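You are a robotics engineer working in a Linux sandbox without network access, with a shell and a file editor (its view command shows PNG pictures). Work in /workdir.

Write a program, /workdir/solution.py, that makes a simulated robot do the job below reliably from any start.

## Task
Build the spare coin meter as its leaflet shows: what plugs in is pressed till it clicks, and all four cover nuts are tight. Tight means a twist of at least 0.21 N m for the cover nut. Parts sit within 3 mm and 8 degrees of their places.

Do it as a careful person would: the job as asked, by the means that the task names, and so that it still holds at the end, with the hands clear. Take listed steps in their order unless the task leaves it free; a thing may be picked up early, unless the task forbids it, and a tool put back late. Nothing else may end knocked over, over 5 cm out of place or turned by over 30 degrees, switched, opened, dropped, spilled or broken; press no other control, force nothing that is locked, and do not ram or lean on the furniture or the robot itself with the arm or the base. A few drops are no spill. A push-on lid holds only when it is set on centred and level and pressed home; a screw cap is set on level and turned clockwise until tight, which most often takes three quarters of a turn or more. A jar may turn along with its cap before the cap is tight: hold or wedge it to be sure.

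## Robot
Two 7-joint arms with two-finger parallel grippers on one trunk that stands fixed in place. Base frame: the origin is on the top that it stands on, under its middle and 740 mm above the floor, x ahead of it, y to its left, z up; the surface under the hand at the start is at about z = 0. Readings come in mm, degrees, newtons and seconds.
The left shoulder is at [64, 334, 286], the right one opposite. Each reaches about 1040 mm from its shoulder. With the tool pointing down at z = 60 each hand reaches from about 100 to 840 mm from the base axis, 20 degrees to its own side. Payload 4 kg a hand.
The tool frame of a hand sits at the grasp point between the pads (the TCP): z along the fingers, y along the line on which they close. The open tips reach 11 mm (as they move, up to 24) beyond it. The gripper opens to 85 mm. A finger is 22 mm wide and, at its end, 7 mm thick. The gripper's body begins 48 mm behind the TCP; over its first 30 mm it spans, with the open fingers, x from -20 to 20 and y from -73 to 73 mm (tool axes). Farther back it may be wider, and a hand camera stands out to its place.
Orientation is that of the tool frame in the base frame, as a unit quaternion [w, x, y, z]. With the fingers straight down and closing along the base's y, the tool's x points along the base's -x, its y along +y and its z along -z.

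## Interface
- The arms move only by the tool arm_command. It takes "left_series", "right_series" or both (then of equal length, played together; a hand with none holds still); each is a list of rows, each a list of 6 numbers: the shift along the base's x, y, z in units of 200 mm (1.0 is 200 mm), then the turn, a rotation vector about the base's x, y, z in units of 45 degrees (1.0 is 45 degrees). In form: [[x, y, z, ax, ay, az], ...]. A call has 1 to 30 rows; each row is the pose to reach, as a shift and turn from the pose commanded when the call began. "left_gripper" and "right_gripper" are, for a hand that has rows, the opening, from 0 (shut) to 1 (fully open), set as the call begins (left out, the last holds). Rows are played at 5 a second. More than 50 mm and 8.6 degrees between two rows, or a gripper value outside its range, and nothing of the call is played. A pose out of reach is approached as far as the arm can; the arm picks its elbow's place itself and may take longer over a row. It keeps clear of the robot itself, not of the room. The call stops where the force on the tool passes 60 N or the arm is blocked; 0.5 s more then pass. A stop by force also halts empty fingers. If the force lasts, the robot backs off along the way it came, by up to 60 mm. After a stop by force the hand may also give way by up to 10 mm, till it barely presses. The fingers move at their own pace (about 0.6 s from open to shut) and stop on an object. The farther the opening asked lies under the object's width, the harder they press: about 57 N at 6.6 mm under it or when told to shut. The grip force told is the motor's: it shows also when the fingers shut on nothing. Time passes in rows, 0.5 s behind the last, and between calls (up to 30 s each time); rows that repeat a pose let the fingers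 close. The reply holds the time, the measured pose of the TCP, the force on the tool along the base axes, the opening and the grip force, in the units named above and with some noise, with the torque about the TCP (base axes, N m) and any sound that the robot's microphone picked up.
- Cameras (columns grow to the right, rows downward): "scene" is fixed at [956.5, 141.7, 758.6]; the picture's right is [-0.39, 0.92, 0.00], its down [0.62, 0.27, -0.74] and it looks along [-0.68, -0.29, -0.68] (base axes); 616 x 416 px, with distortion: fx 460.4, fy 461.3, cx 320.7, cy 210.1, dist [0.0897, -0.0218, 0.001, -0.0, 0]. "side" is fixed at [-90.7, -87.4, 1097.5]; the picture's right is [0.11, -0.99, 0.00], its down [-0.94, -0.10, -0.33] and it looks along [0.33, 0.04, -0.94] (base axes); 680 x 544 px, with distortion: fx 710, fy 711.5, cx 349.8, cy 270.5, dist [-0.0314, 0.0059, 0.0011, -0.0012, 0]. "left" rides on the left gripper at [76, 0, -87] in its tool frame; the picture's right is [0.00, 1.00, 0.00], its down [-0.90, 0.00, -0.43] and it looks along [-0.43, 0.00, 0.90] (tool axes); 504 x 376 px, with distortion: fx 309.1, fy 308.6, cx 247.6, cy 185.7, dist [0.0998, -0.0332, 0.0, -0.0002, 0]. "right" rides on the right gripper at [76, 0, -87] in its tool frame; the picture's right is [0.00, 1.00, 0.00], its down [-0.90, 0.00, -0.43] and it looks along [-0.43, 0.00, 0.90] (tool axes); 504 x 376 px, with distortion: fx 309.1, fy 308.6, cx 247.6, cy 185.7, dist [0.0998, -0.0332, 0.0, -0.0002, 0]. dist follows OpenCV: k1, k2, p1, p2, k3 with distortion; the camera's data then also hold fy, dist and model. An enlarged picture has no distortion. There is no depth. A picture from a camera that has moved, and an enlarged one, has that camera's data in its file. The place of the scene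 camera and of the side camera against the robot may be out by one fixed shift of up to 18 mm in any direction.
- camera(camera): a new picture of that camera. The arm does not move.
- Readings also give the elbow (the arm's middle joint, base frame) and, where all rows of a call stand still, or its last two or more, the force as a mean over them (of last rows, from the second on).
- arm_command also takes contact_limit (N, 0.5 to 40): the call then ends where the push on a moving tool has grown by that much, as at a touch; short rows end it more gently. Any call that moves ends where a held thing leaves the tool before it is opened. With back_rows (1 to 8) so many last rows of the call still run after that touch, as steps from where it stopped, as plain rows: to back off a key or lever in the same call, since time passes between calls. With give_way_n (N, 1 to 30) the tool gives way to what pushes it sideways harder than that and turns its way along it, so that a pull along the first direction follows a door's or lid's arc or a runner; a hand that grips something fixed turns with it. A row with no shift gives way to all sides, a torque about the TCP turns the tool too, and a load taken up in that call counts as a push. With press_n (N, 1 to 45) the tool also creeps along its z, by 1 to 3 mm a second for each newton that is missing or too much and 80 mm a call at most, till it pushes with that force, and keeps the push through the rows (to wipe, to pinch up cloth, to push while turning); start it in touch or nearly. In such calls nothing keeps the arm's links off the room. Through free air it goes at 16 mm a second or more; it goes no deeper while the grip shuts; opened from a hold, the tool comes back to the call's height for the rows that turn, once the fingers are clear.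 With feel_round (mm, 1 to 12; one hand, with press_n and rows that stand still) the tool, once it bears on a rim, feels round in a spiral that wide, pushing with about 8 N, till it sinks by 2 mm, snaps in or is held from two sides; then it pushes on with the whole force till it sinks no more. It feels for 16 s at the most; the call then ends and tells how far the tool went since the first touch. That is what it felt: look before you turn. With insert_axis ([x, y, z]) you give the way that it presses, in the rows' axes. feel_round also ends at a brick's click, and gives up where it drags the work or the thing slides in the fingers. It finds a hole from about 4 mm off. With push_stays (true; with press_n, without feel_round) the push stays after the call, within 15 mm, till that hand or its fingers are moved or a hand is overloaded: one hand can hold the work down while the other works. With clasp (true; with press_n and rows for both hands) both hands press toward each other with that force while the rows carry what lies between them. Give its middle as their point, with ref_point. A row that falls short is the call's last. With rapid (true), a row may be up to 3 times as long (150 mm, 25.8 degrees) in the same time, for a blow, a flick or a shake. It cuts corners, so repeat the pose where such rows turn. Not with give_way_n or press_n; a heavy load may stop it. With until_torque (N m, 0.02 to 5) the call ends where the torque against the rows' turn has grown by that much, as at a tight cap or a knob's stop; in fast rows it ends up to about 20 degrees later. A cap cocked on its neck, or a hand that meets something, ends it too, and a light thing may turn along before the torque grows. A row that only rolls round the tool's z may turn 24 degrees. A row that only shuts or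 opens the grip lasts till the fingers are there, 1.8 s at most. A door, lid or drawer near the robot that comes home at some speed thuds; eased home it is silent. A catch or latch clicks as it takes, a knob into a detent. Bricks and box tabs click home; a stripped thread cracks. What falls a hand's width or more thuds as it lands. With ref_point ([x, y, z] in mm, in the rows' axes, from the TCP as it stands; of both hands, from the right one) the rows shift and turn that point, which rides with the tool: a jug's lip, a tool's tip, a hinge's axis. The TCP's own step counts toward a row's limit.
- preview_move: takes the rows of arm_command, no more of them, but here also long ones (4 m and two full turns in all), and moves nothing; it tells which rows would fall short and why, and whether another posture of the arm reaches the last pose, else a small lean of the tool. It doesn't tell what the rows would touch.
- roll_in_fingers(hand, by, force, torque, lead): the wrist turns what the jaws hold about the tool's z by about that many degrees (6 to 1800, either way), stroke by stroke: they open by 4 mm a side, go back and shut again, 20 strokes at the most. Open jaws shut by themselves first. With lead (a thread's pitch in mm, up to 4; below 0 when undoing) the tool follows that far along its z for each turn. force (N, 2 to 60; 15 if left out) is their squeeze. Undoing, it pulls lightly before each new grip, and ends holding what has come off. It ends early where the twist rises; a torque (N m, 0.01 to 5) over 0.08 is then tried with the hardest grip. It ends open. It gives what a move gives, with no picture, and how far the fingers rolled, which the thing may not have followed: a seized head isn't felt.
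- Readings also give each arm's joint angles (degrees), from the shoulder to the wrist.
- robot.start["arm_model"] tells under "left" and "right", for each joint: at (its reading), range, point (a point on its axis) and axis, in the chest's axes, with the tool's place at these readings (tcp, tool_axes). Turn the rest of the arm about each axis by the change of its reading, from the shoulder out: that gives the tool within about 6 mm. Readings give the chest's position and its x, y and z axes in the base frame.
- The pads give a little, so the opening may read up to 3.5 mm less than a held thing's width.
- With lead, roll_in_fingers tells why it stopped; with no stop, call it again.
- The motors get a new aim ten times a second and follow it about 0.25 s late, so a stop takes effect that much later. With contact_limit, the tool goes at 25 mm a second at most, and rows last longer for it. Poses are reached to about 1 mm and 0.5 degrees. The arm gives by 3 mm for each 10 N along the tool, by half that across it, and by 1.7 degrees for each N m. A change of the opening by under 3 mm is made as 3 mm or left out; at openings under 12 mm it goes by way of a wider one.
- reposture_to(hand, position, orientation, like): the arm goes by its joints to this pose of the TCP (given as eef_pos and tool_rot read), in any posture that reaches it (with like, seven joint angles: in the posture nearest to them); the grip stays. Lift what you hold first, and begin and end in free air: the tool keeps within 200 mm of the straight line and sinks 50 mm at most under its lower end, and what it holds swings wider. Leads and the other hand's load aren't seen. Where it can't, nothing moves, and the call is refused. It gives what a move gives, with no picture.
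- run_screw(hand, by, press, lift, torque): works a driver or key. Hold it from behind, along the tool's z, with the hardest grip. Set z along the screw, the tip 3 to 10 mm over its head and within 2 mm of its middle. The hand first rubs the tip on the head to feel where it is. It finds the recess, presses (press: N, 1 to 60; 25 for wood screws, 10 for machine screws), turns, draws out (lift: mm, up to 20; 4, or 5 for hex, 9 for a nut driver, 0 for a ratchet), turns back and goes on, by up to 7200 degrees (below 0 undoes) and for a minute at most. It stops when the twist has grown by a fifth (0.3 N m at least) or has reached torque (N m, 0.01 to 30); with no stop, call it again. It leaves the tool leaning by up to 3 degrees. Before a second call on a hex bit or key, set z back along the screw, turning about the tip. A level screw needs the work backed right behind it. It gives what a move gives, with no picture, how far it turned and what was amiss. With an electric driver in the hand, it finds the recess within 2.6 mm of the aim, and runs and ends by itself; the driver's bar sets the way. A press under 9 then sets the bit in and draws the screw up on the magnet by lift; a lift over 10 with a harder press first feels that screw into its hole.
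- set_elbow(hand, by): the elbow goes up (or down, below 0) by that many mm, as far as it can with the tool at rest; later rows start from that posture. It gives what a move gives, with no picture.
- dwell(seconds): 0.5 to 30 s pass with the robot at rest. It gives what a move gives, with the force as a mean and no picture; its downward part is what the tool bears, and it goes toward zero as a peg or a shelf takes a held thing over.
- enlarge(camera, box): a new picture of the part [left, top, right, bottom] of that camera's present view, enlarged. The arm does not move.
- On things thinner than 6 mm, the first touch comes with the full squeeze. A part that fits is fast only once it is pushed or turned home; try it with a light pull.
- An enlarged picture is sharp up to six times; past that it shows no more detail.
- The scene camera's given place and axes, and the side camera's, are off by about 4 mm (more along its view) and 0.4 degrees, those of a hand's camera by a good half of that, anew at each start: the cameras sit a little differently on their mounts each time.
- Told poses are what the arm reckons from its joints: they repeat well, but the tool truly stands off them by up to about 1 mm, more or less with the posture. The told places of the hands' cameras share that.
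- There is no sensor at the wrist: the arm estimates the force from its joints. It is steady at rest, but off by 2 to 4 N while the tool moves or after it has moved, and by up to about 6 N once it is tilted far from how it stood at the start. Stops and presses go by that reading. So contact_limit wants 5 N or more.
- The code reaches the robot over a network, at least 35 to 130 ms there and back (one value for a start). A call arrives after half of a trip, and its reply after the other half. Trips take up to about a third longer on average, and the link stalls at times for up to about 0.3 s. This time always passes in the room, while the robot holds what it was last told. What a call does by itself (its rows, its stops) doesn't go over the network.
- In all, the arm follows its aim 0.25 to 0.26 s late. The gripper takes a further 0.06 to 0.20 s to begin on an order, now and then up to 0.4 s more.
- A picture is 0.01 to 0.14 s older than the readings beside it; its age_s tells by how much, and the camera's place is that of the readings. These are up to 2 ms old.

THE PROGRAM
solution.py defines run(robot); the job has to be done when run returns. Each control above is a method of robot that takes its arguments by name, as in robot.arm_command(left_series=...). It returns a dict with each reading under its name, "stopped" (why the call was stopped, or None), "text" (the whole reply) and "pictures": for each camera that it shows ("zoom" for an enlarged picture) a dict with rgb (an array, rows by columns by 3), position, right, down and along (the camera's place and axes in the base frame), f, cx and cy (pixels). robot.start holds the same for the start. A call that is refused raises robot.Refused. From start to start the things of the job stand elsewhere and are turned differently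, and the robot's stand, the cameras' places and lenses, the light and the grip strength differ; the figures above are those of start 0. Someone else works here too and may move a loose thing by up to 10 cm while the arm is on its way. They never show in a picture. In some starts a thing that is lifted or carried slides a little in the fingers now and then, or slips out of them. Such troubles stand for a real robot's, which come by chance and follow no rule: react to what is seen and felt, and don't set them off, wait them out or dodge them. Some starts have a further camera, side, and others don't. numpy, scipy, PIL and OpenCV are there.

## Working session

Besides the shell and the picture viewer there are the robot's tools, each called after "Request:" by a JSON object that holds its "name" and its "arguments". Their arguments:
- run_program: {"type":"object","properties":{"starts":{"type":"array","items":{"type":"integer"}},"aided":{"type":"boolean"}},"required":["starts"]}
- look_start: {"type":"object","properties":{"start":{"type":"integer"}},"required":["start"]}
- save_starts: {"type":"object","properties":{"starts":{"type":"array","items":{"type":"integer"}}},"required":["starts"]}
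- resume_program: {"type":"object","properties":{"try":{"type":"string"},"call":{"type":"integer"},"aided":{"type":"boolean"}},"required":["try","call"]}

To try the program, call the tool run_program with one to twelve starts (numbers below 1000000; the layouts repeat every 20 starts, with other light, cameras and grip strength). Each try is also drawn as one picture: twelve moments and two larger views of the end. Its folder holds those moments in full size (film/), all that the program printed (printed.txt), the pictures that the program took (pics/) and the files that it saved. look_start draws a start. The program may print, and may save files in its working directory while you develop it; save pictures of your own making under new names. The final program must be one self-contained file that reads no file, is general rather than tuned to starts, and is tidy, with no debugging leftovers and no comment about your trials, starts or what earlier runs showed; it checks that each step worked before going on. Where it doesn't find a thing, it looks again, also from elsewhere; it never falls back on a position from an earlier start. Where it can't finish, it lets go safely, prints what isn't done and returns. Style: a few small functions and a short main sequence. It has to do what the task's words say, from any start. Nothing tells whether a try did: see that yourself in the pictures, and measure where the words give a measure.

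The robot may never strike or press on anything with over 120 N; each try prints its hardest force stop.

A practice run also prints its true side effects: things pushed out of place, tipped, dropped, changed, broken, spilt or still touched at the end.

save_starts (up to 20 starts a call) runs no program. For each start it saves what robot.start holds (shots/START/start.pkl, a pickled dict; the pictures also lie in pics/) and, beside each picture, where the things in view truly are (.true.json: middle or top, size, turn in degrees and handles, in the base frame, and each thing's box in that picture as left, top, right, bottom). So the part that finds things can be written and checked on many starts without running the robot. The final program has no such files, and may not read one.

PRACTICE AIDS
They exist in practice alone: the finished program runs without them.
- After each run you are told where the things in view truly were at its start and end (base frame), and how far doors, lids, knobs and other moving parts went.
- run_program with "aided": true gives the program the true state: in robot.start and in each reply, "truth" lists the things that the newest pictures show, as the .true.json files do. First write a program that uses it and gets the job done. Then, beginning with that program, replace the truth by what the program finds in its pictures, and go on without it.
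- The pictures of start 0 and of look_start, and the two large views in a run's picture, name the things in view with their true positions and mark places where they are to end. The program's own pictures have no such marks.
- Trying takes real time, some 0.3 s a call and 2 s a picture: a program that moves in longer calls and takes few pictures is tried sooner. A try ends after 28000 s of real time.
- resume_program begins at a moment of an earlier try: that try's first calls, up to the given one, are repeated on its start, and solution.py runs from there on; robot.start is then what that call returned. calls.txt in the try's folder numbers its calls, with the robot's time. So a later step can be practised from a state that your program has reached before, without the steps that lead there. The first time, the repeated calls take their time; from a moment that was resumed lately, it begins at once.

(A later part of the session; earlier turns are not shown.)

```bash
cd /workdir && cat src/50_arm.py; cat src/30_parts.py
```

```text
# ---------------------------------------------------------------- the arms

DOWN = turn(X, 180)                                              # tool pointing down, its camera on the +x side
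CAMERA = shift(76, 0, -86) @ turn(Y, -25.52) @ turn(Z, 90)       # a hand camera in its tool's frame
UPPER_ARM, FOREARM, WRIST = 421, 314, 310                        # link lengths, the last from the wrist's centre to the TCP
OPEN = 85
FINGER_STRIPS = wire((0, 44.35, -24.9), (0, 44.35, 9.2), (0, 49.5, 9.2), (0, 49.5, -24.9), (0, 44.35, -24.9), step=1).moved(shift(11))


def tip_depth(width):
    """How far the finger tips reach beyond the TCP."""
    return np.sqrt(57.15 ** 2 - (width / 2 - 4.9) ** 2) - 32.3


@functools.cache
def fingers(width):
    tip = tip_depth(width)
    return union(block(22, 7, tip - 37.5, tip, y=side * (width / 2 + 3.5), step=50)
                 + block(15, 7, tip - 45, tip - 6.5, y=side * (width / 2 + 10.5), step=50) for side in (-1, 1))


@functools.cache
def palm(width):
    tip = tip_depth(width)
    knuckles = [block(32, 35, tip - 56, tip - 42, y=side * (width / 2 + 17.5)) + block(39, 50, tip - 72, tip - 56, y=side * (0.3 * width + 27))
                for side in (-1, 1)]
    return solid([*knuckles, block(26, 40, -123, -83, x=-42), block(40, 0.3 * width + 128, -100, tip - 72), rod(80, -160, -98), rod(94, -WRIST, -160)])


@functools.cache
def finger_skin(width):
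    return fingers(width).skin(5, faces=2)


@functools.cache
def palm_skin(width):
    points = (palm(width) + block(38, 26, -26, 1).moved(CAMERA) + block(36, 16, -128, -105, x=55)).skin(15)
    return points[(points[:, 2] > -130) | (np.arange(len(points)) % 5 == 0)]


def rows_to(start, poses):
    """The rows of arm_command that lead through these poses."""
    rows, last = [], np.zeros(3)
    for T in poses:
        v = rotation_vector(T @ inverse(start))
        last = min((v + k * 360 * unit(v) for k in (-1, 0, 1)), key=lambda w: length(w - last))
        rows.append([*((T[:3, 3] - start[:3, 3]) / 200).tolist(), *(last / 45).tolist()])
    return rows


def straight(A, B, step=45.0):
    """Poses along the straight way from A to B."""
    distance, degrees = mismatch(A, B)
    count = int(max(distance / step, degrees / 8)) + 1
    v = rotation_vector(B @ inverse(A))
    return [at(turn(v, k / count) @ A, A[:3, 3] + (B[:3, 3] - A[:3, 3]) * k / count) for k in range(1, count + 1)]


class Arm:
    def __init__(self, robot, name, room):
        self.robot, self.name, self.room, self.reply = robot, name, room, robot.start
        self.side = 1 if name == "left" else -1
        self.shoulder = np.array([60.0, 330 * self.side, 286])
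        self.lens = robot.start["pictures"][name]
        self.mount, self.offsets = np.eye(4), []        # how the camera truly sits, and how its told places differ from the tool's
        self.held = self.grip = None                    # the thing in the fingers, and the tool's pose in its frame
        self.out_of_reach, self.heard = [], ""

    def read(self, key):
        return self.reply[f"{self.name}_{key}"]

    @property
    def tool(self):
        T = shift(*self.read("eef_pos"))
        T[:3, :3] = Rotation.from_quat(np.roll(self.read("tool_rot"), -1)).as_matrix()
        return T

    def wrist(self, T):
        return T[..., :3, 3] - WRIST * T[..., :3, 2] - self.shoulder

    def bends(self, T):
        """For tool poses, with the elbow straight up: the forearm's direction, and the wrist's bend and two rolls."""
        wrist, ahead = self.wrist(T), T[..., :3, 2]
        across, stretch = unit(np.cross(Z, wrist)), length(wrist)[..., None]
        cosine = np.clip((stretch ** 2 + FOREARM ** 2 - UPPER_ARM ** 2) / (2 * FOREARM * stretch), -1, 1)
        forearm = unit(wrist) * cosine + np.cross(across, unit(wrist)) * np.sqrt(1 - cosine ** 2)
        hinge = unit(np.cross(forearm, ahead))
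        return forearm, angle(forearm, ahead), angle_about(forearm, across, hinge), angle_about(ahead, -hinge, T[..., :3, 1])

    def strain(self, T):
        """How hard it is for the arm to take these tool poses: about 0 to 5, infinite where it cannot."""
        wrist = self.wrist(T)
        forearm, bend, first_roll, last_roll = self.bends(T)
        stretch, radius, bearing, twist = length(wrist), length(wrist[..., :2]), heading(wrist) * self.side, wrap(first_roll + last_roll)
        outward = unit(wrist[..., :2])
        nearest = np.clip(outward @ -self.shoulder[:2], 0, np.maximum(radius, length((wrist - FOREARM * forearm)[..., :2])))
        to_trunk = length(self.shoulder[:2] + nearest[..., None] * outward)
        spare = np.array([(stretch - 255) / 40, (722 - stretch) / 40, (radius - 150) / 60, (168 - np.abs(bearing)) / 60, (110 - bend) / 15,
                          (165 - np.abs(twist)) / 50, (to_trunk - 100) / 60])
        strain = (np.clip(1 - spare, 0, 1) ** 2).sum(0) * 2 + (twist / 150) ** 2 + (bearing < -100) + (stretch / 700) ** 2
        strain += np.abs(twist - wrap(2 * first_roll) / 2) > 150
        for failed in self.out_of_reach:
            strain += 10 * (length(wrist - self.wrist(failed)) < 70) * (angle(T[..., :3, 0], failed[:3, 0]) < 40)
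        return np.where(spare.min(0) > 0, strain, np.inf)

    def posture(self, T, wound):
        """A tool pose as the wrist's bearing and radius, the TCP's height, two leans, and the twist that is nearest to wound."""
        wrist = self.wrist(T)
        local = turn(Z, -heading(wrist)) @ T
        lean = swing(-Z, local[:3, 2])
        twist = heading((inverse(lean @ DOWN) @ local)[:3, 0])
        return np.array([heading(wrist), length(wrist[:2]), T[2, 3], *rotation_vector(lean)[:2], wound + wrap(twist - wound)])

    def pose(self, bearing, radius, height, lean_x=0, lean_y=0, twist=0):
        T = turn(Z, bearing) @ turn([lean_x, lean_y, 0]) @ DOWN @ turn(Z, twist)
        x, y, _ = self.shoulder + radius * turn(Z, bearing)[:3, 0] + WRIST * T[:3, 2]
        return shift(x, y, height) @ T

    def swing_to(self, T):
        """Poses that swing the arm round its shoulder to T: tucked in past the trunk, and never through the wrist's end stop."""
        joints = self.read("joint angles")
        stops = [self.posture(self.tool, (joints[4] + joints[6]) * self.side), self.posture(T, wrap(sum(self.bends(T)[2:])))]
        if (stops[0][0] * self.side < -100) != (stops[1][0] * self.side < -100):
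            stops[1:1] = [np.array([stop[0], 200, 330, 0, 0, stop[5]]) for stop in stops]
        poses = [self.tool]
        for a, b in zip(stops, stops[1:]):
            rough = [self.pose(*posture) for posture in np.linspace(a, b, 9)]
            steps = np.max(list(map(mismatch, rough, rough[1:])), 0) / (43, 7.6)
            poses += [self.pose(*posture) for posture in np.linspace(a, b, int(8 * steps.max()) + 2)[1:]]
        return poses

    def way_to(self, T):
        """Poses that lead up and well over everything, to T or to a place right above it."""
        load = [carry(inverse(self.grip), self.held.shape.skin(12))] if self.held else []
        body = np.vstack([finger_skin(40), palm_skin(OPEN), *load])
        way = self.swing_to(T)
        lifts = maximum_filter1d([max(0, 15 - self.room.gap(carry(P, body))) for P in way], 3)
        way = [self.tool, *(shift(z=lift) @ P for lift, P in zip(lifts, way))]
        return [P for A, B in zip(way, way[1:]) if max(mismatch(A, B)) > 0.1 for P in straight(A, B)] + way[-1:]

    def can_follow(self, poses):
        rows = rows_to(self.tool, poses[::-1 - len(poses) // 30][::-1])
        return "fall short" not in self.robot.preview_move(**{f"{self.name}_series": rows})["text"]

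    def take(self, reply):
        """Notes the readings and the sounds of a reply, and where the held part is by now."""
        self.reply = reply
        self.heard += "".join(line for line in reply["text"].splitlines() if line.startswith("heard"))
        if self.held:
            part = self.held
            part.pose = self.tool @ inverse(self.grip)
            if "left the tool" in str(reply["stopped"]) or self.read("width") < 2:
                part.found, self.held = False, None
                raise Trouble(f"the {part.kind} slipped out of the fingers")

    def play(self, poses, width=None, **options):
        """Moves through the poses. Gives the reason if the move was stopped."""
        if width is not None:
            options[f"{self.name}_gripper"] = float(min(width, OPEN)) / OPEN
        for first in range(0, len(poses), 30):
            self.take(self.robot.arm_command(**{f"{self.name}_series": rows_to(self.tool, poses[first:first + 30])}, **options))
            if self.reply["stopped"]:
                return self.reply["stopped"]

    def move(self, poses, width=None, **options):
        """A move that has to run to its end."""
        stopped = self.play(poses, width, **options)
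        if stopped:
            raise Trouble(stopped)

    def glide(self, *poses):
        """A slow move from pose to pose. At a touch it goes back to where it began."""
        start = self.tool
        if self.play([P for A, B in zip((start, *poses), poses) for P in straight(A, B, 5)], contact_limit=15):
            self.play(straight(self.tool, start, 10))
            raise Trouble(f"the {self.name} hand met something")

    def settle(self, T, tries=4):
        for _ in range(tries):
            self.move(straight(self.tool, T))
            distance, degrees = mismatch(self.tool, T)
            if distance < 0.4 and degrees < 0.2:
                break

    def rise(self, height):
        self.move(straight(self.tool, shift(z=height) @ self.tool, 18))

    def press(self, force, rows=12, feel=0):
        """Pushes straight down with that force, and gives way to the sides or feels round for a hole."""
        self.play([self.tool] * rows, press_n=force, insert_axis=[0, 0, -1], **(dict(feel_round=feel) if feel else dict(give_way_n=3)))

    def ease(self):
        """Takes most of the push off."""
        if self.read("contact_force")[2] > 11:
            self.press(5, 5)

    def let_go(self, opening):
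        """Opens the fingers and draws them back."""
        self.held = None
        self.play([self.tool] * 3, opening)
        self.play(straight(self.tool, self.tool @ shift(z=-40), 8))

    def unwind(self):
        """Rises and brings the arm back into its plain posture, at once or else in stages."""
        self.play(straight(self.tool, shift(z=max(0, 380 - self.tool[2, 3])) @ self.tool))
        bearing = np.clip(heading(self.wrist(self.tool)), -60, 60)
        T, plain = self.pose(bearing, 330, 380), np.array([-self.side * bearing, 5, 0, 90, 0, 85, 0])
        goal = dict(hand=self.name, position=T[:3, 3].tolist(), orientation=np.roll(Rotation.from_matrix(T[:3, :3]).as_quat(), 1).tolist())
        for most in (360, 0, 25, 25, 12, 25, 25, 360, 25, 12, 25, 360):
            joints = self.read("joint angles")
            if np.abs(plain - joints).max() > 20:
                with contextlib.suppress(self.robot.Refused):
                    self.take(self.robot.reposture_to(like=(joints + np.clip(plain - joints, -most, most)).tolist(), **goal))

    def travel(self, T, width=None, onward=()):
        """Goes to T over everything else, and slowly down to it, if the poses onward from there are in reach too."""
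        way = self.way_to(T)
        if not self.can_follow([*way, T, *onward]):
            self.unwind()
            way = self.way_to(T)
            if not self.can_follow([*way, T, *onward]):
                self.out_of_reach += [T, *onward]
                raise OutOfReach(f"the {self.name} arm cannot get there")
        self.move(way, width)
        if way[-1][2, 3] > T[2, 3] + 1:
            self.glide(T)
        self.settle(T, 1)

    def park(self):
        T = self.pose(65 * self.side, 300, 340)
        if mismatch(self.tool, T)[0] > 20:
            self.travel(T)

    def viewpoint(self, target, bearing, slant, distance, twist, leeway):
        """The most upright tool pose that has the camera there, seen from the target, and the target in its picture."""
        sight = -(turn(Z, bearing) @ turn(Y, slant))[:3, 2]
        camera = turn(Z, heading(target - self.shoulder) + twist) @ DOWN @ CAMERA
        seen = sight @ camera[:3, :3]
        seen = np.append(np.clip(seen[:2] / seen[2], (-leeway, -0.7 * leeway), (leeway, -0.05)), 1)
        return at(swing(camera[:3, :3] @ seen, sight) @ camera, target - distance * sight) @ inverse(CAMERA)

    def viewpoints(self, target, size, others, start):
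        """Up to three easy tool poses that show so many mm round the target from well apart."""
        distance = 190 + 0.45 * size
        choices = np.array(list(itertools.product(range(start, start + 360, 30), (18, 30, 42), (0, 50), (-80, 0, 80))))
        poses = np.array([self.viewpoint(target, bearing, slant, distance + farther, twist, 0.6 - size / 2 / distance)
                          for bearing, slant, farther, twist in choices])
        eyes = (poses @ CAMERA)[:, :3, 3]
        patch = target + lattice((10, 10, 0), 10) + 5 * Z
        cost = self.strain(poses) + angle(poses[:, :3, 2], -Z) / 30 + np.abs(choices[:, 1] - 30) / 20 + choices[:, 2] / 50
        for k in np.flatnonzero(cost < np.inf):
            free = self.room.gap(carry(poses[k], np.vstack([finger_skin(OPEN), palm_skin(OPEN)]))) > 10
            cost[k] += 5 * others.hides(patch, eyes[k]).mean() if free else np.inf
        last = self.tool
        for _ in range(3):
            k = np.argmin(cost + angle(poses[:, :3, 0], last[:3, 0]) / 150)
            if cost[k] < np.inf:
                last = poses[k]
                apart = angle(eyes - target, eyes[k] - target)
                cost += np.where(apart < 12, np.inf, np.maximum(45 - apart, 0) / 6)
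                yield last

    def picture(self, target=None, size=None):
        """A view from where the hand is: all of it, or enlarged to show so many mm round the target."""
        full = np.array(self.lens["rgb"].shape[1::-1])
        low, high = full * 0, full
        if target is not None:
            p = carry(inverse(self.tool @ CAMERA @ self.mount), target)
            bend = 1 + self.lens["dist"][0] * (p[:2] @ p[:2]) / p[2] ** 2
            half = np.clip(size / 2 * self.lens["f"] / p[2] / full[1], 1 / 12, 1 / 2) * full
            middle = np.clip(p[:2] / p[2] * self.lens["f"] * bend + (self.lens["cx"], self.lens["cy"]), half, full - half)
            low, high = middle - half, middle + half
        picture = self.robot.enlarge(camera=self.name, box=[round(v) for v in (*low, *high)])["pictures"]["zoom"]
        told = np.vstack([np.transpose([picture[key] for key in ("right", "down", "along", "position")]), (0, 0, 0, 1)]) @ inverse(CAMERA)
        self.offsets.append((self.tool - told)[:3, 3])
        tool, width = shift(*np.median(self.offsets, 0)) @ told, round(self.read("width"))
        return View(picture, tool @ CAMERA @ self.mount, (fingers(width) + palm(width)).moved(tool), tool)

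    def calibrate(self):
        """Finds how the camera sits on its mount, from where it sees the open fingers."""
        views = []
        for bearing in (5, 25, 45, 65):
            self.travel(self.pose(bearing * self.side, 300, 340), OPEN)
            views += [self.picture(carry(self.tool, np.array([0, y, -5])), 55).from_tool() for y in (-46, 46)]
            for view in views:
                view.blind = Shape()
            T = capture(FINGER_STRIPS, np.eye(4), views, Shape(), (11, 8, 16), 0.6)
            found = fit(FINGER_STRIPS, T, views, Shape(), (0.8, 0.5, 0.3), (1e6, 1e6, 1e6, 0, 0, 0))
            if found.share > 0.7:
                break
        self.mount = inverse(found.pose @ CAMERA) @ CAMERA


# ---------------------------------------------------------------- the meter, as its leaflet shows it

def collar(x_size, y_size, wall, bottom, top, chamfer=0, **more):
    a, b = x_size - 2 * wall, y_size - 2 * wall
    mouth = [(a + 2 * chamfer, b + 2 * chamfer, top)] * (chamfer > 0) + [(a, b, top - chamfer)]
    return loft((x_size, y_size, bottom), (x_size, y_size, top), *mouth, (a, b, bottom), **more)


def module(body, plug, top):
    """A plug-in module: a body on a chamfered plug."""
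    (a, b, height), (pa, pb, neck) = body, plug
    return block(a, b, neck, height, fillet=1.4) + loft((pa - 3, pb - 3, 0), (pa, pb, 1.5), (pa, pb, neck)) + top


def mat(x_size, y_size):
    """A mat, solid down into the table."""
    return block(x_size, y_size, 0, 9, step=5) + solid([block(x_size, y_size, -20, 9, step=100)])


STUDS = [(x, y) for x in (-87, 87) for y in (-97, 97)]
PINS = [(-68, -43), (68, -43), (-68, 43)]

ROBOT = union([*(rod(96, 0, 300, x=60, y=y) + block(30, 60, 0, 80, x=15, y=y) for y in (-330, 330)), rod(100, 0, 400), block(100, 60, 0, 110, x=50)])

SHAPES = {
    "left mat": mat(309, 240) + solid(block(150, 10, 9, 21, x=36, y=y) for y in (-55, 55)),
    "right mat": (mat(309, 258) + collar(23, 33, 5, 9, 17, x=-3.5, y=-43.5) + collar(25, 25, 5, 9, 17, x=-1, y=-100)
                  + solid(block(80, 8, 9, 17, x=95, y=y) for y in (-4, 86))),
    "leaflet": (loft((300, 420, 0), x=150, step=5) + solid(block(10, 420, -3, 0, x=x, step=100) for x in range(5, 300, 10))
                ).moved(shift(z=3.5) @ turn(Y, -60)),
    "case": union([
        loft((200, 220, 0), (200, 220, 49), (191.8, 211.8, 49), (191.8, 211.8, 5), step=5), solid([block(196, 216, 0, 5)]),
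        *(rod(18, 5, 48.7, x=x, y=y, step=3) + rod(5.5, 48.7, 66.7, x=x, y=y, step=3) for x, y in STUDS),
        *(rod(9.2, 5, 13, x=x, y=y + 52) for x, y in PINS + [(68, 43)]), *(rod(4, 13, 22, x=x, y=y + 52) for x, y in PINS),
        collar(48, 32, 3, 5, 16.8, x=-50, y=-28, step=3), collar(29.3, 19.3, 4.5, 5, 14.7, x=22, y=-28, step=3),
        collar(118.3, 48, 3.1, 5, 14.7, y=-77.9, step=3)]),
    "board": union([
        block(150, 100, 0, 1.6, step=3), *(loft((6.2, 1.6), x=x, y=y) for x, y in PINS),
        collar(26, 32, 3.75, 1.6, 9.7, 1.2, x=-48, y=-16), collar(34, 24, 3.75, 1.6, 9.7, 1.2, x=48, y=-16),
        collar(50, 22, 3.75, 1.6, 9.7, 1.2, y=32), loft((20, 1.6), (20, 9.7), (14.7, 9.7), (12.4, 8.5), (12.4, 1.6), x=-48, y=28),
        block(30, 26, 1.6, 25.4, y=-14, fillet=0.6), block(15, 29, 1.6, 26.2, y=-14, fillet=1.5),
        rod(10.5, 1.6, 40, x=50, y=30), rod(5.5, 40, 51, x=50, y=30)]),
    "cover": union([
        block(200, 220, 0, 3, step=5), *(loft((7, 3), x=x, y=y) for x, y in STUDS), loft((47.2, 17.2, 3), y=84),
        loft((14.3, 3), x=50, y=82), loft((38, 14.2, 3), x=-50, y=-28), block(59, 13, 3, 21.7, y=4, fillet=1.5)]),
    "timer": module((32, 22, 30), (26, 16, 7), loft((26, 16, 30))),
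    "relay": module((24, 30, 30), (18, 24, 7), loft((18, 24, 30))),
    "fuse": rod(18, 7, 25.6) + solid([rod(12, 25.6, 27)]) + loft((9.3, 0), (11.9, 1.3), (11.9, 7)),
    "display": module((52, 22, 30), (42, 14, 7), loft((46, 16, 30))),
    "sensor": module((28, 16, 27), (20, 10, 9), block(24, 3.5, 27, 28.4)),
    "chute": loft((37, 21, 0), (40, 24, 1.5), (40, 24, 35.5)) + loft((40, 16, 35.5), (40, 16, 38), (36, 12, 38), (32, 8, 35.8)),
    "token box": collar(110, 40, 3, 4.3, 40) + block(6, 34, 4.3, 40) + block(110, 40, 0, 4.3),
    "nut": (loft((15.7, -4.3), (15.7, 0), (8.2, 0), (6.4, -1)).moved(turn(X, 180))
            + loft((27.7, 4.3), (27.7, 13.2), (27, 14), (8.2, 14), (6.6, 13))),
    "mouthpiece": (block(37, 11, 0, 4.8) + loft((48, 22, 4.8), (48, 22, 17), (36, 10, 17), (30, 3.7, 13.8))
                   + wire((18, 5, 17), (18, 11, 17), (15, 11, 13.8), (15, 11, 17), (15, 5, 17))),
    "cap": (loft((23.8, -15.4), (23.8, 0), (8.6, 0), (6.5, -1.2), fillet=(1.8, 0.6, 0, 0)).moved(turn(X, 180))
            + solid([rod(20, 10, 15.4)])),
}

CEILING = 75                                    # nothing of the meter stands higher
ROUND = ("fuse", "nut", "cap")
ONE_WAY = ("case", "board", "cover")

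# Where a part is held: the middle and the size of a block in it, and the axes along which the fingers may close.
HOLDS = {
    "board": ((0, -14, 14), (30, 26, 24), "x"),
    "cover": ((0, 4, 12.5), (59, 13, 18), "y"),
    "token box": ((0, 0, 28), (6, 34, 24), "x"),
    "timer": ((0, 0, 18.5), (32, 22, 23), "xyz"),
    "relay": ((0, 0, 18.5), (24, 30, 23), "xyz"),
    "display": ((0, 0, 18.5), (52, 22, 23), "xyz"),
    "fuse": ((0, 0, 17), (18, 1, 20), "xz"),
    "sensor": ((0, 0, 18), (28, 16, 18), "xyz"),
    "chute": ((0, 0, 19), (40, 24, 36), "xyz"),
    "nut": ((0, 0, 9), (27.7, 1, 10), "x"),
    "mouthpiece": ((0, 0, 11), (48, 22, 12), "xy"),
    "cap": ((0, 0, 8.5), (23.8, 1, 14), "x"),
}

# In the leaflet's order: the part, its seat in the case, how high over that it first touches and within what height
# it has caught, the push that it takes (N), and whether it clicks.
Step = collections.namedtuple("Step", "kind seat entry caught push clicks")
STEPS = [
    Step("board", (0, 52, 14.5), 8, 2.5, 20, False),
    Step("timer", (48, 36, 18), 7, 4.5, 45, True),
    Step("relay", (-48, 36, 18), 7, 4.5, 45, True),
    Step("display", (0, 84, 18), 7, 4.5, 45, True),
    Step("fuse", (-48, 80, 18.5), 7, 4.5, 45, True),
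    Step("sensor", (22, -28, 6.8), 9, 5.5, 45, True),
    Step("chute", (-50, -28, 6), 11, 3, 20, False),
    Step("token box", (0, -78, 6), 9, 3, 20, False),
    Step("cover", (0, 0, 50), 17, 3, 15, False),
    *(Step("nut", (x, y, 54), 13, 10, 8, False) for x, y in STUDS),
    Step("mouthpiece", (-50, -28, 49.5), 5, 3, 45, True),
    Step("cap", (50, 82, 55), 11, 8, 45, True),
]
NUT_TORQUE, NUT_PITCH = 0.35, 1.0
```

```bash
cd /workdir && cat dev/b1.py dev/dv.py dev/st.py dev/cl.py dev/e_log.py dev/e_big.py dev/lg.sh; ls runs/036_start4; ls runs/036_start4/pics | tail -60; nproc
```

```text
exec(open('/workdir/dev/p5.py').read().split("if __name__")[0])
import json
def vw(run,k,w=85):
    f=f'/workdir/runs/{run}/pics/{k:03d}_zoom.json'; p=json.load(open(f)); p['rgb']=cv2.imread(f[:-4]+'png')[:,:,::-1].copy()
    told=np.vstack([np.transpose([p[k] for k in ("right","down","along","position")]),(0,0,0,1)])@inverse(CAMERA)
    return View(p,told@CAMERA@MOUNT,(fingers(w)+palm(w)).moved(told),told)
MOUNT=np.eye(4); run='035_start117'
V=[vw(run,k).from_tool() for k in (10,11)]
for v in V: v.blind=Shape()
T=capture(FINGER_STRIPS,np.eye(4),V,Shape(),(11,8,16),.6); f=fit(FINGER_STRIPS,T,V,Shape(),(.8,.5,.3),(1e6,1e6,1e6,0,0,0)); MOUNT=inverse(f.pose@CAMERA)@CAMERA
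if __name__=='__main__':
  print(MOUNT[:3,3],f.share)
  w=world(57); V=[vw(run,k) for k in (1084,1088,1092)]
  w.meter.pose=relocate(w.meter.shape,shift(295,-53,0.5)@turn(Z,-100),V,Shape(),np.multiply(LEVEL,.1)).pose; print(w.meter.pose[:3,3])
  b=w.parts[0]; best=None
  for a in (-20,-10,0,10,20):
    f=relocate(b.shape,w.meter.pose@shift(0,52,22)@turn(X,a),V,w.others(b),np.zeros(6)); print(a,f.share,(inverse(w.meter.pose)@f.pose)[:3,3],rotation_vector(inverse(w.meter.pose)@f.pose))
    if best is None or f.share>best.share: best=f
  b.note(best.pose,w.arms[0]); pickle.dump((w.meter.pose,b.pose),open('/workdir/dev/b1.pkl','wb'))
  p=Plan(w,b,STEPS[0]); print(p.rough,p.direct,p.cost,len(p.places),p.values[:5],upright(p.pose)); print(simulate(w,b,STEPS[0],[]))
import sys,glob,pickle,time
for f in sorted(glob.glob('/workdir/src/*.py')):
    exec(compile(open(f).read(),f,'exec'))
np.set_printoptions(precision=2,suppress=True,linewidth=160)
def draw(view,shape,T,others=None,sc=1,col=(255,0,255),im=None):
    if im is None: im=cv2.resize((255*(view.rgb[:,:,::-1]/255.)**0.7).astype('u1'),None,fx=sc,fy=sc,interpolation=cv2.INTER_CUBIC)
    e=visible_edges(shape,T,view,others or Shape())
    p,t,_=e.moved(T).outline(view.eye)
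    for u in view.project(p)[0]:
        u=(u+.5)*sc-.5
        cv2.circle(im,(int(round(u[0]*8)),int(round(u[1]*8))),8,col,-1,cv2.LINE_AA,3)
    return im
def grid(ims,nc):
    ims=list(ims); ims+=[ims[0]*0]*(-len(ims)%nc)
    return np.vstack([np.hstack(ims[i:i+nc]) for i in range(0,len(ims),nc)])
def rect(view,T,z,xr,yr,s,g=10):
    U,V=np.meshgrid(np.arange(xr[0],xr[1],1/s),np.arange(yr[1],yr[0],-1/s))
    px=view.project(carry(T,np.stack([U,V,U*0+z],-1)))[0].astype('f4')
    im=cv2.remap(view.rgb,px,None,cv2.INTER_CUBIC)
    im=(255*(im/255.)**0.7).astype('u1')[:,:,::-1].copy()
    ov=im.copy()
    for u in range(int(np.ceil(xr[0]/g)*g),int(xr[1]),g): cv2.line(ov,(int((u-xr[0])*s),0),(int((u-xr[0])*s),5000),(0,255,255),1)
    for v in range(int(np.ceil(yr[0]/g)*g),int(yr[1]),g): cv2.line(ov,(0,int((yr[1]-v)*s)),(5000,int((yr[1]-v)*s)),(0,255,255),1)
    im=cv2.addWeighted(im,.75,ov,.25,0)
    for u in range(int(np.ceil(xr[0]/g/2)*g*2),int(xr[1]),2*g): cv2.putText(im,str(u),(int((u-xr[0])*s),12),0,.4,(0,0,255))
    for v in range(int(np.ceil(yr[0]/g/2)*g*2),int(yr[1]),2*g): cv2.putText(im,str(v),(0,int((yr[1]-v)*s)),0,.4,(0,0,255))
    return im
def fixed(p):
    K=np.array([[p['f'],0,p['cx']],[0,p['fy'],p['cy']],[0,0,1]]); K2=K.copy(); K2[1,1]=p['f']
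    q=dict(p); q['rgb']=cv2.undistort(p['rgb'],K,p['dist'],None,K2)
    return View(q,np.eye(4),Shape())
NAMES = {'spare meter case': 'case', 'circuit board': 'board', 'meter cover': 'cover', 'timer module': 'timer', 'relay': 'relay', 'meter fuse': 'fuse', 'display module': 'display', 'coin sensor': 'sensor', 'coin chute': 'chute', 'token box': 'token box', 'cover nut': 'nut', 'coin mouthpiece': 'mouthpiece', 'start button cap': 'cap'}
def mkview(p):
    if 'rgb' not in p: p=dict(p,rgb=cv2.imdecode(p['png'],1))
    told=np.vstack([np.transpose([p[key] for key in ("right", "down", "along", "position")]), (0, 0, 0, 1)])
    w=round(p['width'])
    v=View(p,told@p['mount'],(fingers(w)+palm(w)).moved(p['tool']),told@inverse(CAMERA)); v.hand=p['hand']
    return v
def load(s):
    f=sorted(glob.glob(f'/workdir/runs/*_start{s}/data.pkl'))[-1]
    truth,log=pickle.load(open(f,'rb'))
    D={}; M={**pickle.load(open('/workdir/dev/mounts0.pkl','rb')),**pickle.load(open('/workdir/dev/mounts1.pkl','rb'))}; mounts={h:M[s,h] for h in ('left','right')}
    for k,p in log: D.setdefault(k,[]).append(dict(p,mount=mounts[p['hand']]))
    return truth,D
def bgr(v,g=0.7): return (255*(v.rgb[:,:,::-1]/255.)**g).astype('u1')
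STARTS=[60,41,42,43,44,45,46,67,48,49,50,51,52,53,54,55,56,57,58,59]
def unplain(o):
    if 'jpg' in o: return View(dict(o,rgb=cv2.imdecode(o['jpg'],1)),o['pose'],Shape(**o['blind']),o['tool'])
    return Shape(**{k:np.asarray(v,float) for k,v in o.items()})
def fits(run,pick=lambda r:True):
    out=[]
    with open(f'/workdir/runs/{run}/fits.pkl','rb') as f:
        try:
            while 1:
                r=pickle.load(f)
                if pick(r): out.append(dict(r,run=run,shape=unplain(r['shape']),others=unplain(r['others']),views=[unplain(v) for v in r['views']]))
        except (EOFError,pickle.UnpicklingError): pass
    return out
def label(im,t): cv2.putText(im,t,(4,14),0,.5,(0,255,255),1,cv2.LINE_AA); return im
# load a frozen state offline: w=state(run,call)
exec(open('/workdir/dev/dv.py').read())
class NoRobot: start={'pictures':{'left':None,'right':None}}
def states(run):
    S=[]
    with open(f'/workdir/runs/{run}/states.pkl','rb') as f:
        try:
            while 1: S.append(pickle.load(f))
        except EOFError: pass
    return S
def state(run,call):
    s=[s for s in states(run) if s['calls']==call][0]; w=World(NoRobot())
    def th(kind, pose, found, by, shape):
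        t = Thing(kind, pose); t.found, t.seen_by = found, {a.name: a for a in w.arms}.get(by)
        if shape: t.shape = Shape(**{k:np.asarray(v,float) for k,v in shape.items()})
        return t
    w.meter, w.bench, w.parts = th(*s['meter']), [th(*x) for x in s['bench']], [th(*x) for x in s['parts']]
    for a, x in zip(w.arms, s['arms']):
        a.mount, a.offsets, a.out_of_reach = x; a.room = Relief(ROBOT + w.bench[-1].body, 15, CEILING)
    return w
# dataset of draped composites with truth -> dev/comps.pkl
exec(open('/workdir/dev/st.py').read())
import json
W={**pickle.load(open('/workdir/dev/worldB0.pkl','rb')),**pickle.load(open('/workdir/dev/worldB1.pkl','rb'))}
TR={s%20:W[s][3] for s in W}
def run_views(run):
    w=state(run,states(run)[1]['calls']); V=[]
    for f in sorted(glob.glob(f'/workdir/runs/{run}/pics/*_zoom.json'),key=lambda f:int(f.split('/')[-1].split('_')[0])):
        p=json.load(open(f))
        if p['f']<400:
            p['rgb']=cv2.imread(f[:-4]+'png')[:,:,::-1].copy(); arm=w.arms[len(V)//7]
            told=np.vstack([np.transpose([p[k] for k in ("right","down","along","position")]),(0,0,0,1)])@inverse(CAMERA)
            tool=shift(*np.median(arm.offsets,0))@told
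            V.append(View(p,tool@CAMERA@arm.mount,(fingers(85)+palm(85)).moved(tool),tool))
            if len(V)==14: return V
def sets():
    for run in sorted(glob.glob('/workdir/runs/03[0-9]_start*')+glob.glob('/workdir/runs/04[0-9]_start*')):
        run=run.split('/')[-1]
        if run.startswith('031') or not os.path.exists(f'/workdir/runs/{run}/states.pkl') or states(run)[0]['calls']>0: continue
        yield run,int(run.split('start')[1])%20,lambda:run_views(run)
    for s in STARTS: yield str(s),s%20,lambda:[mkview(p) for p in load(s)[1]['survey']]
import os
if __name__=='__main__':
    out={}
    for i,(name,lay,get) in enumerate(sets()):
        if i%2!=int(sys.argv[1]): continue
        V=get(); w=World(NoRobot())
        for th in w.things:
            if th.kind in LARGE: w.find_large(th,V)
        w.find_bench(V)
        out[name]=(lay,[(b.kind,b.pose) for b in w.bench],[(t.kind,t.pose) for t in w.things if t.found],[dict(jpg=cv2.imencode('.png',v.rgb)[1],f=v.f,cx=v.centre[0],cy=v.centre[1],pose=v.pose,tool=v.tool,blind=dict(frames=v.blind.frames,sizes=v.blind.sizes)) for v in V])
        print(name,flush=True)
    pickle.dump(out,open(f'/workdir/dev/surv{sys.argv[1]}.pkl','wb'))


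# ================= development hooks
import pickle, time, traceback, os
np.set_printoptions(precision=1, suppress=True, linewidth=200)
NAMES = {'spare meter case': 'case', 'circuit board': 'board', 'meter cover': 'cover', 'timer module': 'timer', 'relay': 'relay', 'meter fuse': 'fuse', 'display module': 'display', 'coin sensor': 'sensor', 'coin chute': 'chute', 'token box': 'token box', 'cover nut': 'nut', 'coin mouthpiece': 'mouthpiece', 'start button cap': 'cap'}
class D: t = 0; n = 0; calls = 0; fits = []; truth = {}; world = None; t0 = time.time(); first = None; k = 0
def opt(k, d): return globals().get(k, d)
def say(*a): print(f'[{D.t:6.0f} c{D.calls} r{time.time() - D.t0:.0f}]', *a, flush=True)
class Spy:
    def __init__(self, robot): self._r = robot; self.start = robot.start; self.Refused = robot.Refused; self.note(robot.start)
    def complete(self):
        r = self._r
        if 'right_eef_pos' not in self.start: self.start = r.dwell(seconds=0.5)
        self.start = dict(self.start, pictures={h: (self.start.get('pictures') or {}).get(h) or r.camera(camera=h)['pictures'][h] for h in ('left', 'right')})
        return self
    def note(self, r):
        D.t = r.get('time_s', D.t)
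        seen = {}
        for x in r.get('truth') or []:
            if x['name'] in NAMES: seen.setdefault(NAMES[x['name']], []).append(x)
        D.truth.update(seen)
    def __getattr__(self, name):
        f = getattr(self._r, name)
        def g(**k):
            D.calls += 1
            try: r = f(**k)
            except self.Refused as e:
                say('   REFUSED', name, e); raise
            self.note(r)
            if name == 'preview_move' and 'fall short' in r['text']: say('   preview', r['text'][:200], [a.read('joint angles') for a in D.world.arms if a.name + '_series' in k])
            if name in ('arm_command', 'roll_in_fingers', 'reposture_to'):
                h = k.get('hand') or ('left' if 'left_series' in k else 'right')
                extra = [l[:260] for l in r['text'].split('\n') if not l.startswith(('left_', 'right_', 'chest', 'time_s', 'truth')) and l.strip()]
                extra = [l for l in extra if 'joints allow' not in l and 'stops so far' not in l]
                opts = {a: b for a, b in k.items() if a in ('press_n', 'feel_round', 'by')}
                if extra or opts or name != 'arm_command' or k.get(h + '_gripper') == 0:
                    say('   ', name[:4], h[0], opts or '', np.array(r[h + '_eef_pos']), 'F', r[h + '_contact_force'], 'w', r[h + '_width'], r[h + '_grasp_force'], extra)
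            return r
        return g
def terr(kind, T):
    c = carry(T, SHAPES[kind].middle)
    if kind not in D.truth: return ''
    x = min(D.truth[kind], key=lambda x: length(c - x['centre']))
    return f"err {c - x['centre']} tilt {angle(T[:3, 2], Z):.0f}/{x['tilt']} yaw {heading(T[:3, 0]):.1f}/{x['yaw']}"
def plain(o):
    if isinstance(o, Shape): return dict(frames=o.frames, sizes=o.sizes, edges=o.edges.astype('f4'), kinds=o.kinds.astype('f4'))
    if isinstance(o, View): return dict(jpg=cv2.imencode('.jpg', o.rgb, [1, 96])[1], f=o.f, cx=o.centre[0], cy=o.centre[1], pose=o.pose, tool=o.tool, blind=plain(o.blind))
def dump(tag, pose=None, **more):
    if not D.fits: return ''
    shape, T, views, others, found = D.fits[-1] if pose is None else min(D.fits, key=lambda f: np.abs(f[4].pose - pose).sum() - 1e-3 * f[4].share)
    D.k += 1
    with open('fits.pkl', 'ab') as f:
        pickle.dump(dict(k=D.k, tag=tag, t=D.t, shape=plain(shape), T=T, views=[plain(v) for v in views], others=plain(others), pose=found.pose, share=found.share, count=found.count, **more), f)
    D.fits = []
    return f'#{D.k} share {found.share:.2f} n {found.count} v{len(views)}'
_fit = fit
def fit(shape, T, views, others, *a):
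    found = _fit(shape, T, views, others, *a); D.fits.append((shape, T, list(views), others, found)); return found
def change(A, B): return f'{(B - A)[:3, 3]} {rotation_vector(B @ inverse(A))}'
def hook(owner, name):
    def deco(w):
        f = getattr(owner, name) if owner else globals()[name]
        def g(*a, **k): return w(f, *a, **k)
        setattr(owner, name, g) if owner else globals().__setitem__(name, g)
    return deco
@hook(Arm, 'calibrate')
def _(f, arm):
    f(arm); say('calibrate', arm.name, arm.mount[:3, 3], dump('calib'))
@hook(World, 'find_large')
def _(f, w, thing, views):
    D.fits = []; f(w, thing, views); say('large', thing.kind, thing.middle, terr(thing.kind, thing.pose), dump('large ' + thing.kind, thing.pose))
@hook(World, 'identify')
def _(f, w, parts, place, least):
    D.fits = []; r = f(w, parts, place, least)
    if r: t = next(p for p in parts if p.found); say('identify', t.kind, t.middle, f'tilt {angle(t.pose[:3, 2], Z):.0f}', terr(t.kind, t.pose), dump('identify ' + t.kind, t.pose, foot=place))
    else: say('identify NOTHING', [p.kind for p in parts], place, dump('nothing', max(D.fits, key=lambda f: f[4].share)[4].pose, foot=place) if D.fits else 'no views')
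    return r
@hook(World, 'examine')
def _(f, w, thing, arm):
    D.fits = []; T = thing.pose
    try: f(w, thing, arm)
    finally: say('examine', thing.kind, arm.name, change(T, thing.pose), terr(thing.kind, thing.pose), dump('examine ' + thing.kind, thing.pose, before=T))
@hook(None, 'confirm')
def _(f, w, arm, part):
    D.fits = []
    try: return f(w, arm, part)
    finally: say('confirm', part.kind, change(part.pose, D.fits[-1][4].pose) if D.fits else '', dump('confirm ' + part.kind, before=part.pose))
@hook(None, 'check_hold')
def _(f, arm):
    D.fits = []; G = arm.grip
    try: return f(arm)
    finally:
        M = inverse(arm.grip) @ G
        say('hold', change(np.eye(4), M), [round(float(x[4].share), 2) for x in D.fits], terr(arm.held.kind, arm.tool @ inverse(arm.grip)), dump('hold ' + arm.held.kind, M, before=np.eye(4)))
@hook(None, 'sight')
def _(f, w, arm, step, views):
    D.fits = []; T = w.meter.pose
    try: return f(w, arm, step, views)
    finally: say('sight', change(T @ shift(*step.seat), w.meter.pose @ shift(*step.seat)), dump('sight ' + step.kind, before=T))
@hook(None, 'pick')
def _(f, w, part, plan):
    T = plan.pose @ plan.grip
    say('PICK', part.kind, plan.arm.name, T[:3, 3], f'{"ROUGH " * plan.rough}direct {plan.direct} lean {angle(T[:3, 2], -Z):.0f} cost {plan.cost:.1f} width {plan.width} opening {plan.opening:.0f} strain {plan.arm.strain(T):.1f}')
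    return f(w, part, plan)
@hook(None, 'press')
def _(f, arm, step, goal, feel):
    if step.kind in opt('WEAK', ()): step = step._replace(push=12)
    r = f(arm, step, goal, feel); say('PRESS', step.kind, f'feel {feel} proud {r:.1f}', change(goal, arm.tool @ inverse(arm.grip)), arm.heard); return r
@hook(None, 'push_home')
def _(f, arm, part):
    r = f(arm, part); say('PUSH_HOME', part.kind, r); return r
@hook(None, 'tighten')
def _(f, arm):
    if opt('QUICK', 0):
        arm.held = None; arm.take(arm.robot.roll_in_fingers(hand=arm.name, by=QUICK, torque=NUT_TORQUE, lead=NUT_PITCH)); say('keys', [k for k in arm.reply if not k.startswith(('left', 'right'))]); return True
    r = f(arm); say('TIGHTEN', r); return r
@hook(Arm, 'move')
def _(f, arm, poses, width=None, **o):
    if arm.held and len(poses) > 2:
        for d in opt('DROP', []):
            if d[0] == arm.held.kind and d[1] >= 0:
                d[1] -= 1
                if d[1] < 0:
                    k = max(1, int(len(poses) * min(1, d[2]))); f(arm, poses[:k]); poses = poses[k - 1:]; say('INJECTED DROP', arm.held.kind, arm.held.middle)
                    for g in (1, 0): arm.robot.arm_command(**{arm.name + '_series': [[0] * 6] * 3, arm.name + '_gripper': g})
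                break
    return f(arm, poses, width, **o)
@hook(Arm, 'settle')
def _(f, arm, T, tries=4):
    f(arm, T, tries)
    if tries > 1 or mismatch(arm.tool, T)[0] > 3: say('    settled', change(T, arm.tool), arm.read('joint angles'))
@hook(Arm, 'let_go')
def _(f, arm, opening):
    p = arm.held; T = arm.tool; f(arm, opening); say('LET GO', f'opening {opening:.0f} lean {angle(T[:3, 2], -Z):.0f}', (p.kind, p.middle) if p else '')
def freeze(w):
    th = lambda t: (t.kind, t.pose, t.found, t.seen_by and t.seen_by.name, plain(t.shape) if t.kind == 'case' else None)
    return dict(calls=D.calls, steps=len(w.parts), meter=th(w.meter), bench=list(map(th, w.bench)), parts=list(map(th, w.parts)), arms=[(a.mount, a.offsets, a.out_of_reach) for a in w.arms])
def thaw(w, s):
    def th(kind, pose, found, by, shape):
        t = Thing(kind, pose); t.found, t.seen_by = found, {a.name: a for a in w.arms}.get(by)
        if shape: t.shape = Shape(**shape)
        return t
    w.meter, w.bench, w.parts = th(*s['meter']), [th(*x) for x in s['bench']], [th(*x) for x in s['parts']]
    for a, x in zip(w.arms, s['arms']):
        a.mount, a.offsets, a.out_of_reach = x; a.room = Relief(ROBOT + w.bench[-1].body, 15, CEILING)
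    D.calls = s['calls']
@hook(None, 'handle')
def _(f, w, step):
    with open('states.pkl', 'ab') as fo: pickle.dump(freeze(w), fo)
    say('=====', step.kind, len(STEPS) - len(w.parts))
    if len(STEPS) - len(w.parts) >= opt('STOP', 99) or D.t > opt('LIMIT', 5000): raise KeyboardInterrupt
    r = f(w, step)
    if r and step.kind == 'nut' and opt('QUICK', 0): w.meter.shape.edges[-len(SHAPES['nut'].edges):, 0, 2] += 5
    return r
@hook(World, '__init__')
def _(f, w, robot):
    f(w, robot); D.world = w
    if 'STATE' in globals(): thaw(w, STATE)
    if 'DROPS' in globals():
        g = np.random.default_rng(int(abs(sum(robot.start['left_eef_pos'])) * 10))
        globals()['DROP'] = [[k, 1, round(g.uniform(0.3, 1.2), 2)] for k in g.choice(DROPS[1], DROPS[0], replace=False)]; say('DROP plan', DROP)
_run = run
def run(robot):
    try: _run(Spy(robot).complete())
    except KeyboardInterrupt: say('stopped early')
    say('END')
LIMIT=1500
STEPS=[s for s in STEPS if s.kind in ('board','cover')]
@hook(World, '__init__')
def _(f, w, robot):
    f(w, robot)
    g = np.random.default_rng(int(abs(sum(robot.start['left_eef_pos'])) * 10))
    globals()['DROP'] = [['board',1,round(g.uniform(.6,1.1),2)],['board',int(g.integers(1,3)),round(g.uniform(.6,1.1),2)],['cover',1,round(g.uniform(.5,1.0),2)],['cover',1,round(g.uniform(.6,1.1),2)]]; say('DROP plan',DROP)
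#!/bin/bash
# short log of a run
grep -a "stopped:\|^[a-zA-Z]\|REFUSED\|preview\|NOTHING\|PICK\|PRESS\|PUSH\|DROP\|TIGHT\|large\|thud\|END\|early\|${2:-zzz}" /workdir/runs/$1/printed.txt | sed 's/ width.*//; s/ c[0-9]* r[0-9]*\]/]/; s/  */ /g' | cut -c1-${3:-150}
calls.txt
film
film.png
fits.pkl
pics
printed.txt
solution.py
states.pkl
867_zoom.json
867_zoom.png
871_zoom.json
871_zoom.png
875_zoom.json
875_zoom.png
879_zoom.json
879_zoom.png
884_zoom.json
884_zoom.png
891_zoom.json
891_zoom.png
895_zoom.json
895_zoom.png
899_zoom.json
899_zoom.png
903_zoom.json
903_zoom.png
907_zoom.json
907_zoom.png
911_zoom.json
911_zoom.png
915_zoom.json
915_zoom.png
922_zoom.json
922_zoom.png
926_zoom.json
926_zoom.png
930_zoom.json
930_zoom.png
934_zoom.json
934_zoom.png
938_zoom.json
938_zoom.png
942_zoom.json
942_zoom.png
946_zoom.json
946_zoom.png
951_zoom.json
951_zoom.png
955_zoom.json
955_zoom.png
959_zoom.json
959_zoom.png
966_zoom.json
966_zoom.png
970_zoom.json
970_zoom.png
974_zoom.json
974_zoom.png
978_zoom.json
978_zoom.png
982_zoom.json
982_zoom.png
986_zoom.json
986_zoom.png
990_zoom.json
990_zoom.png
997_zoom.json
997_zoom.png
2
```

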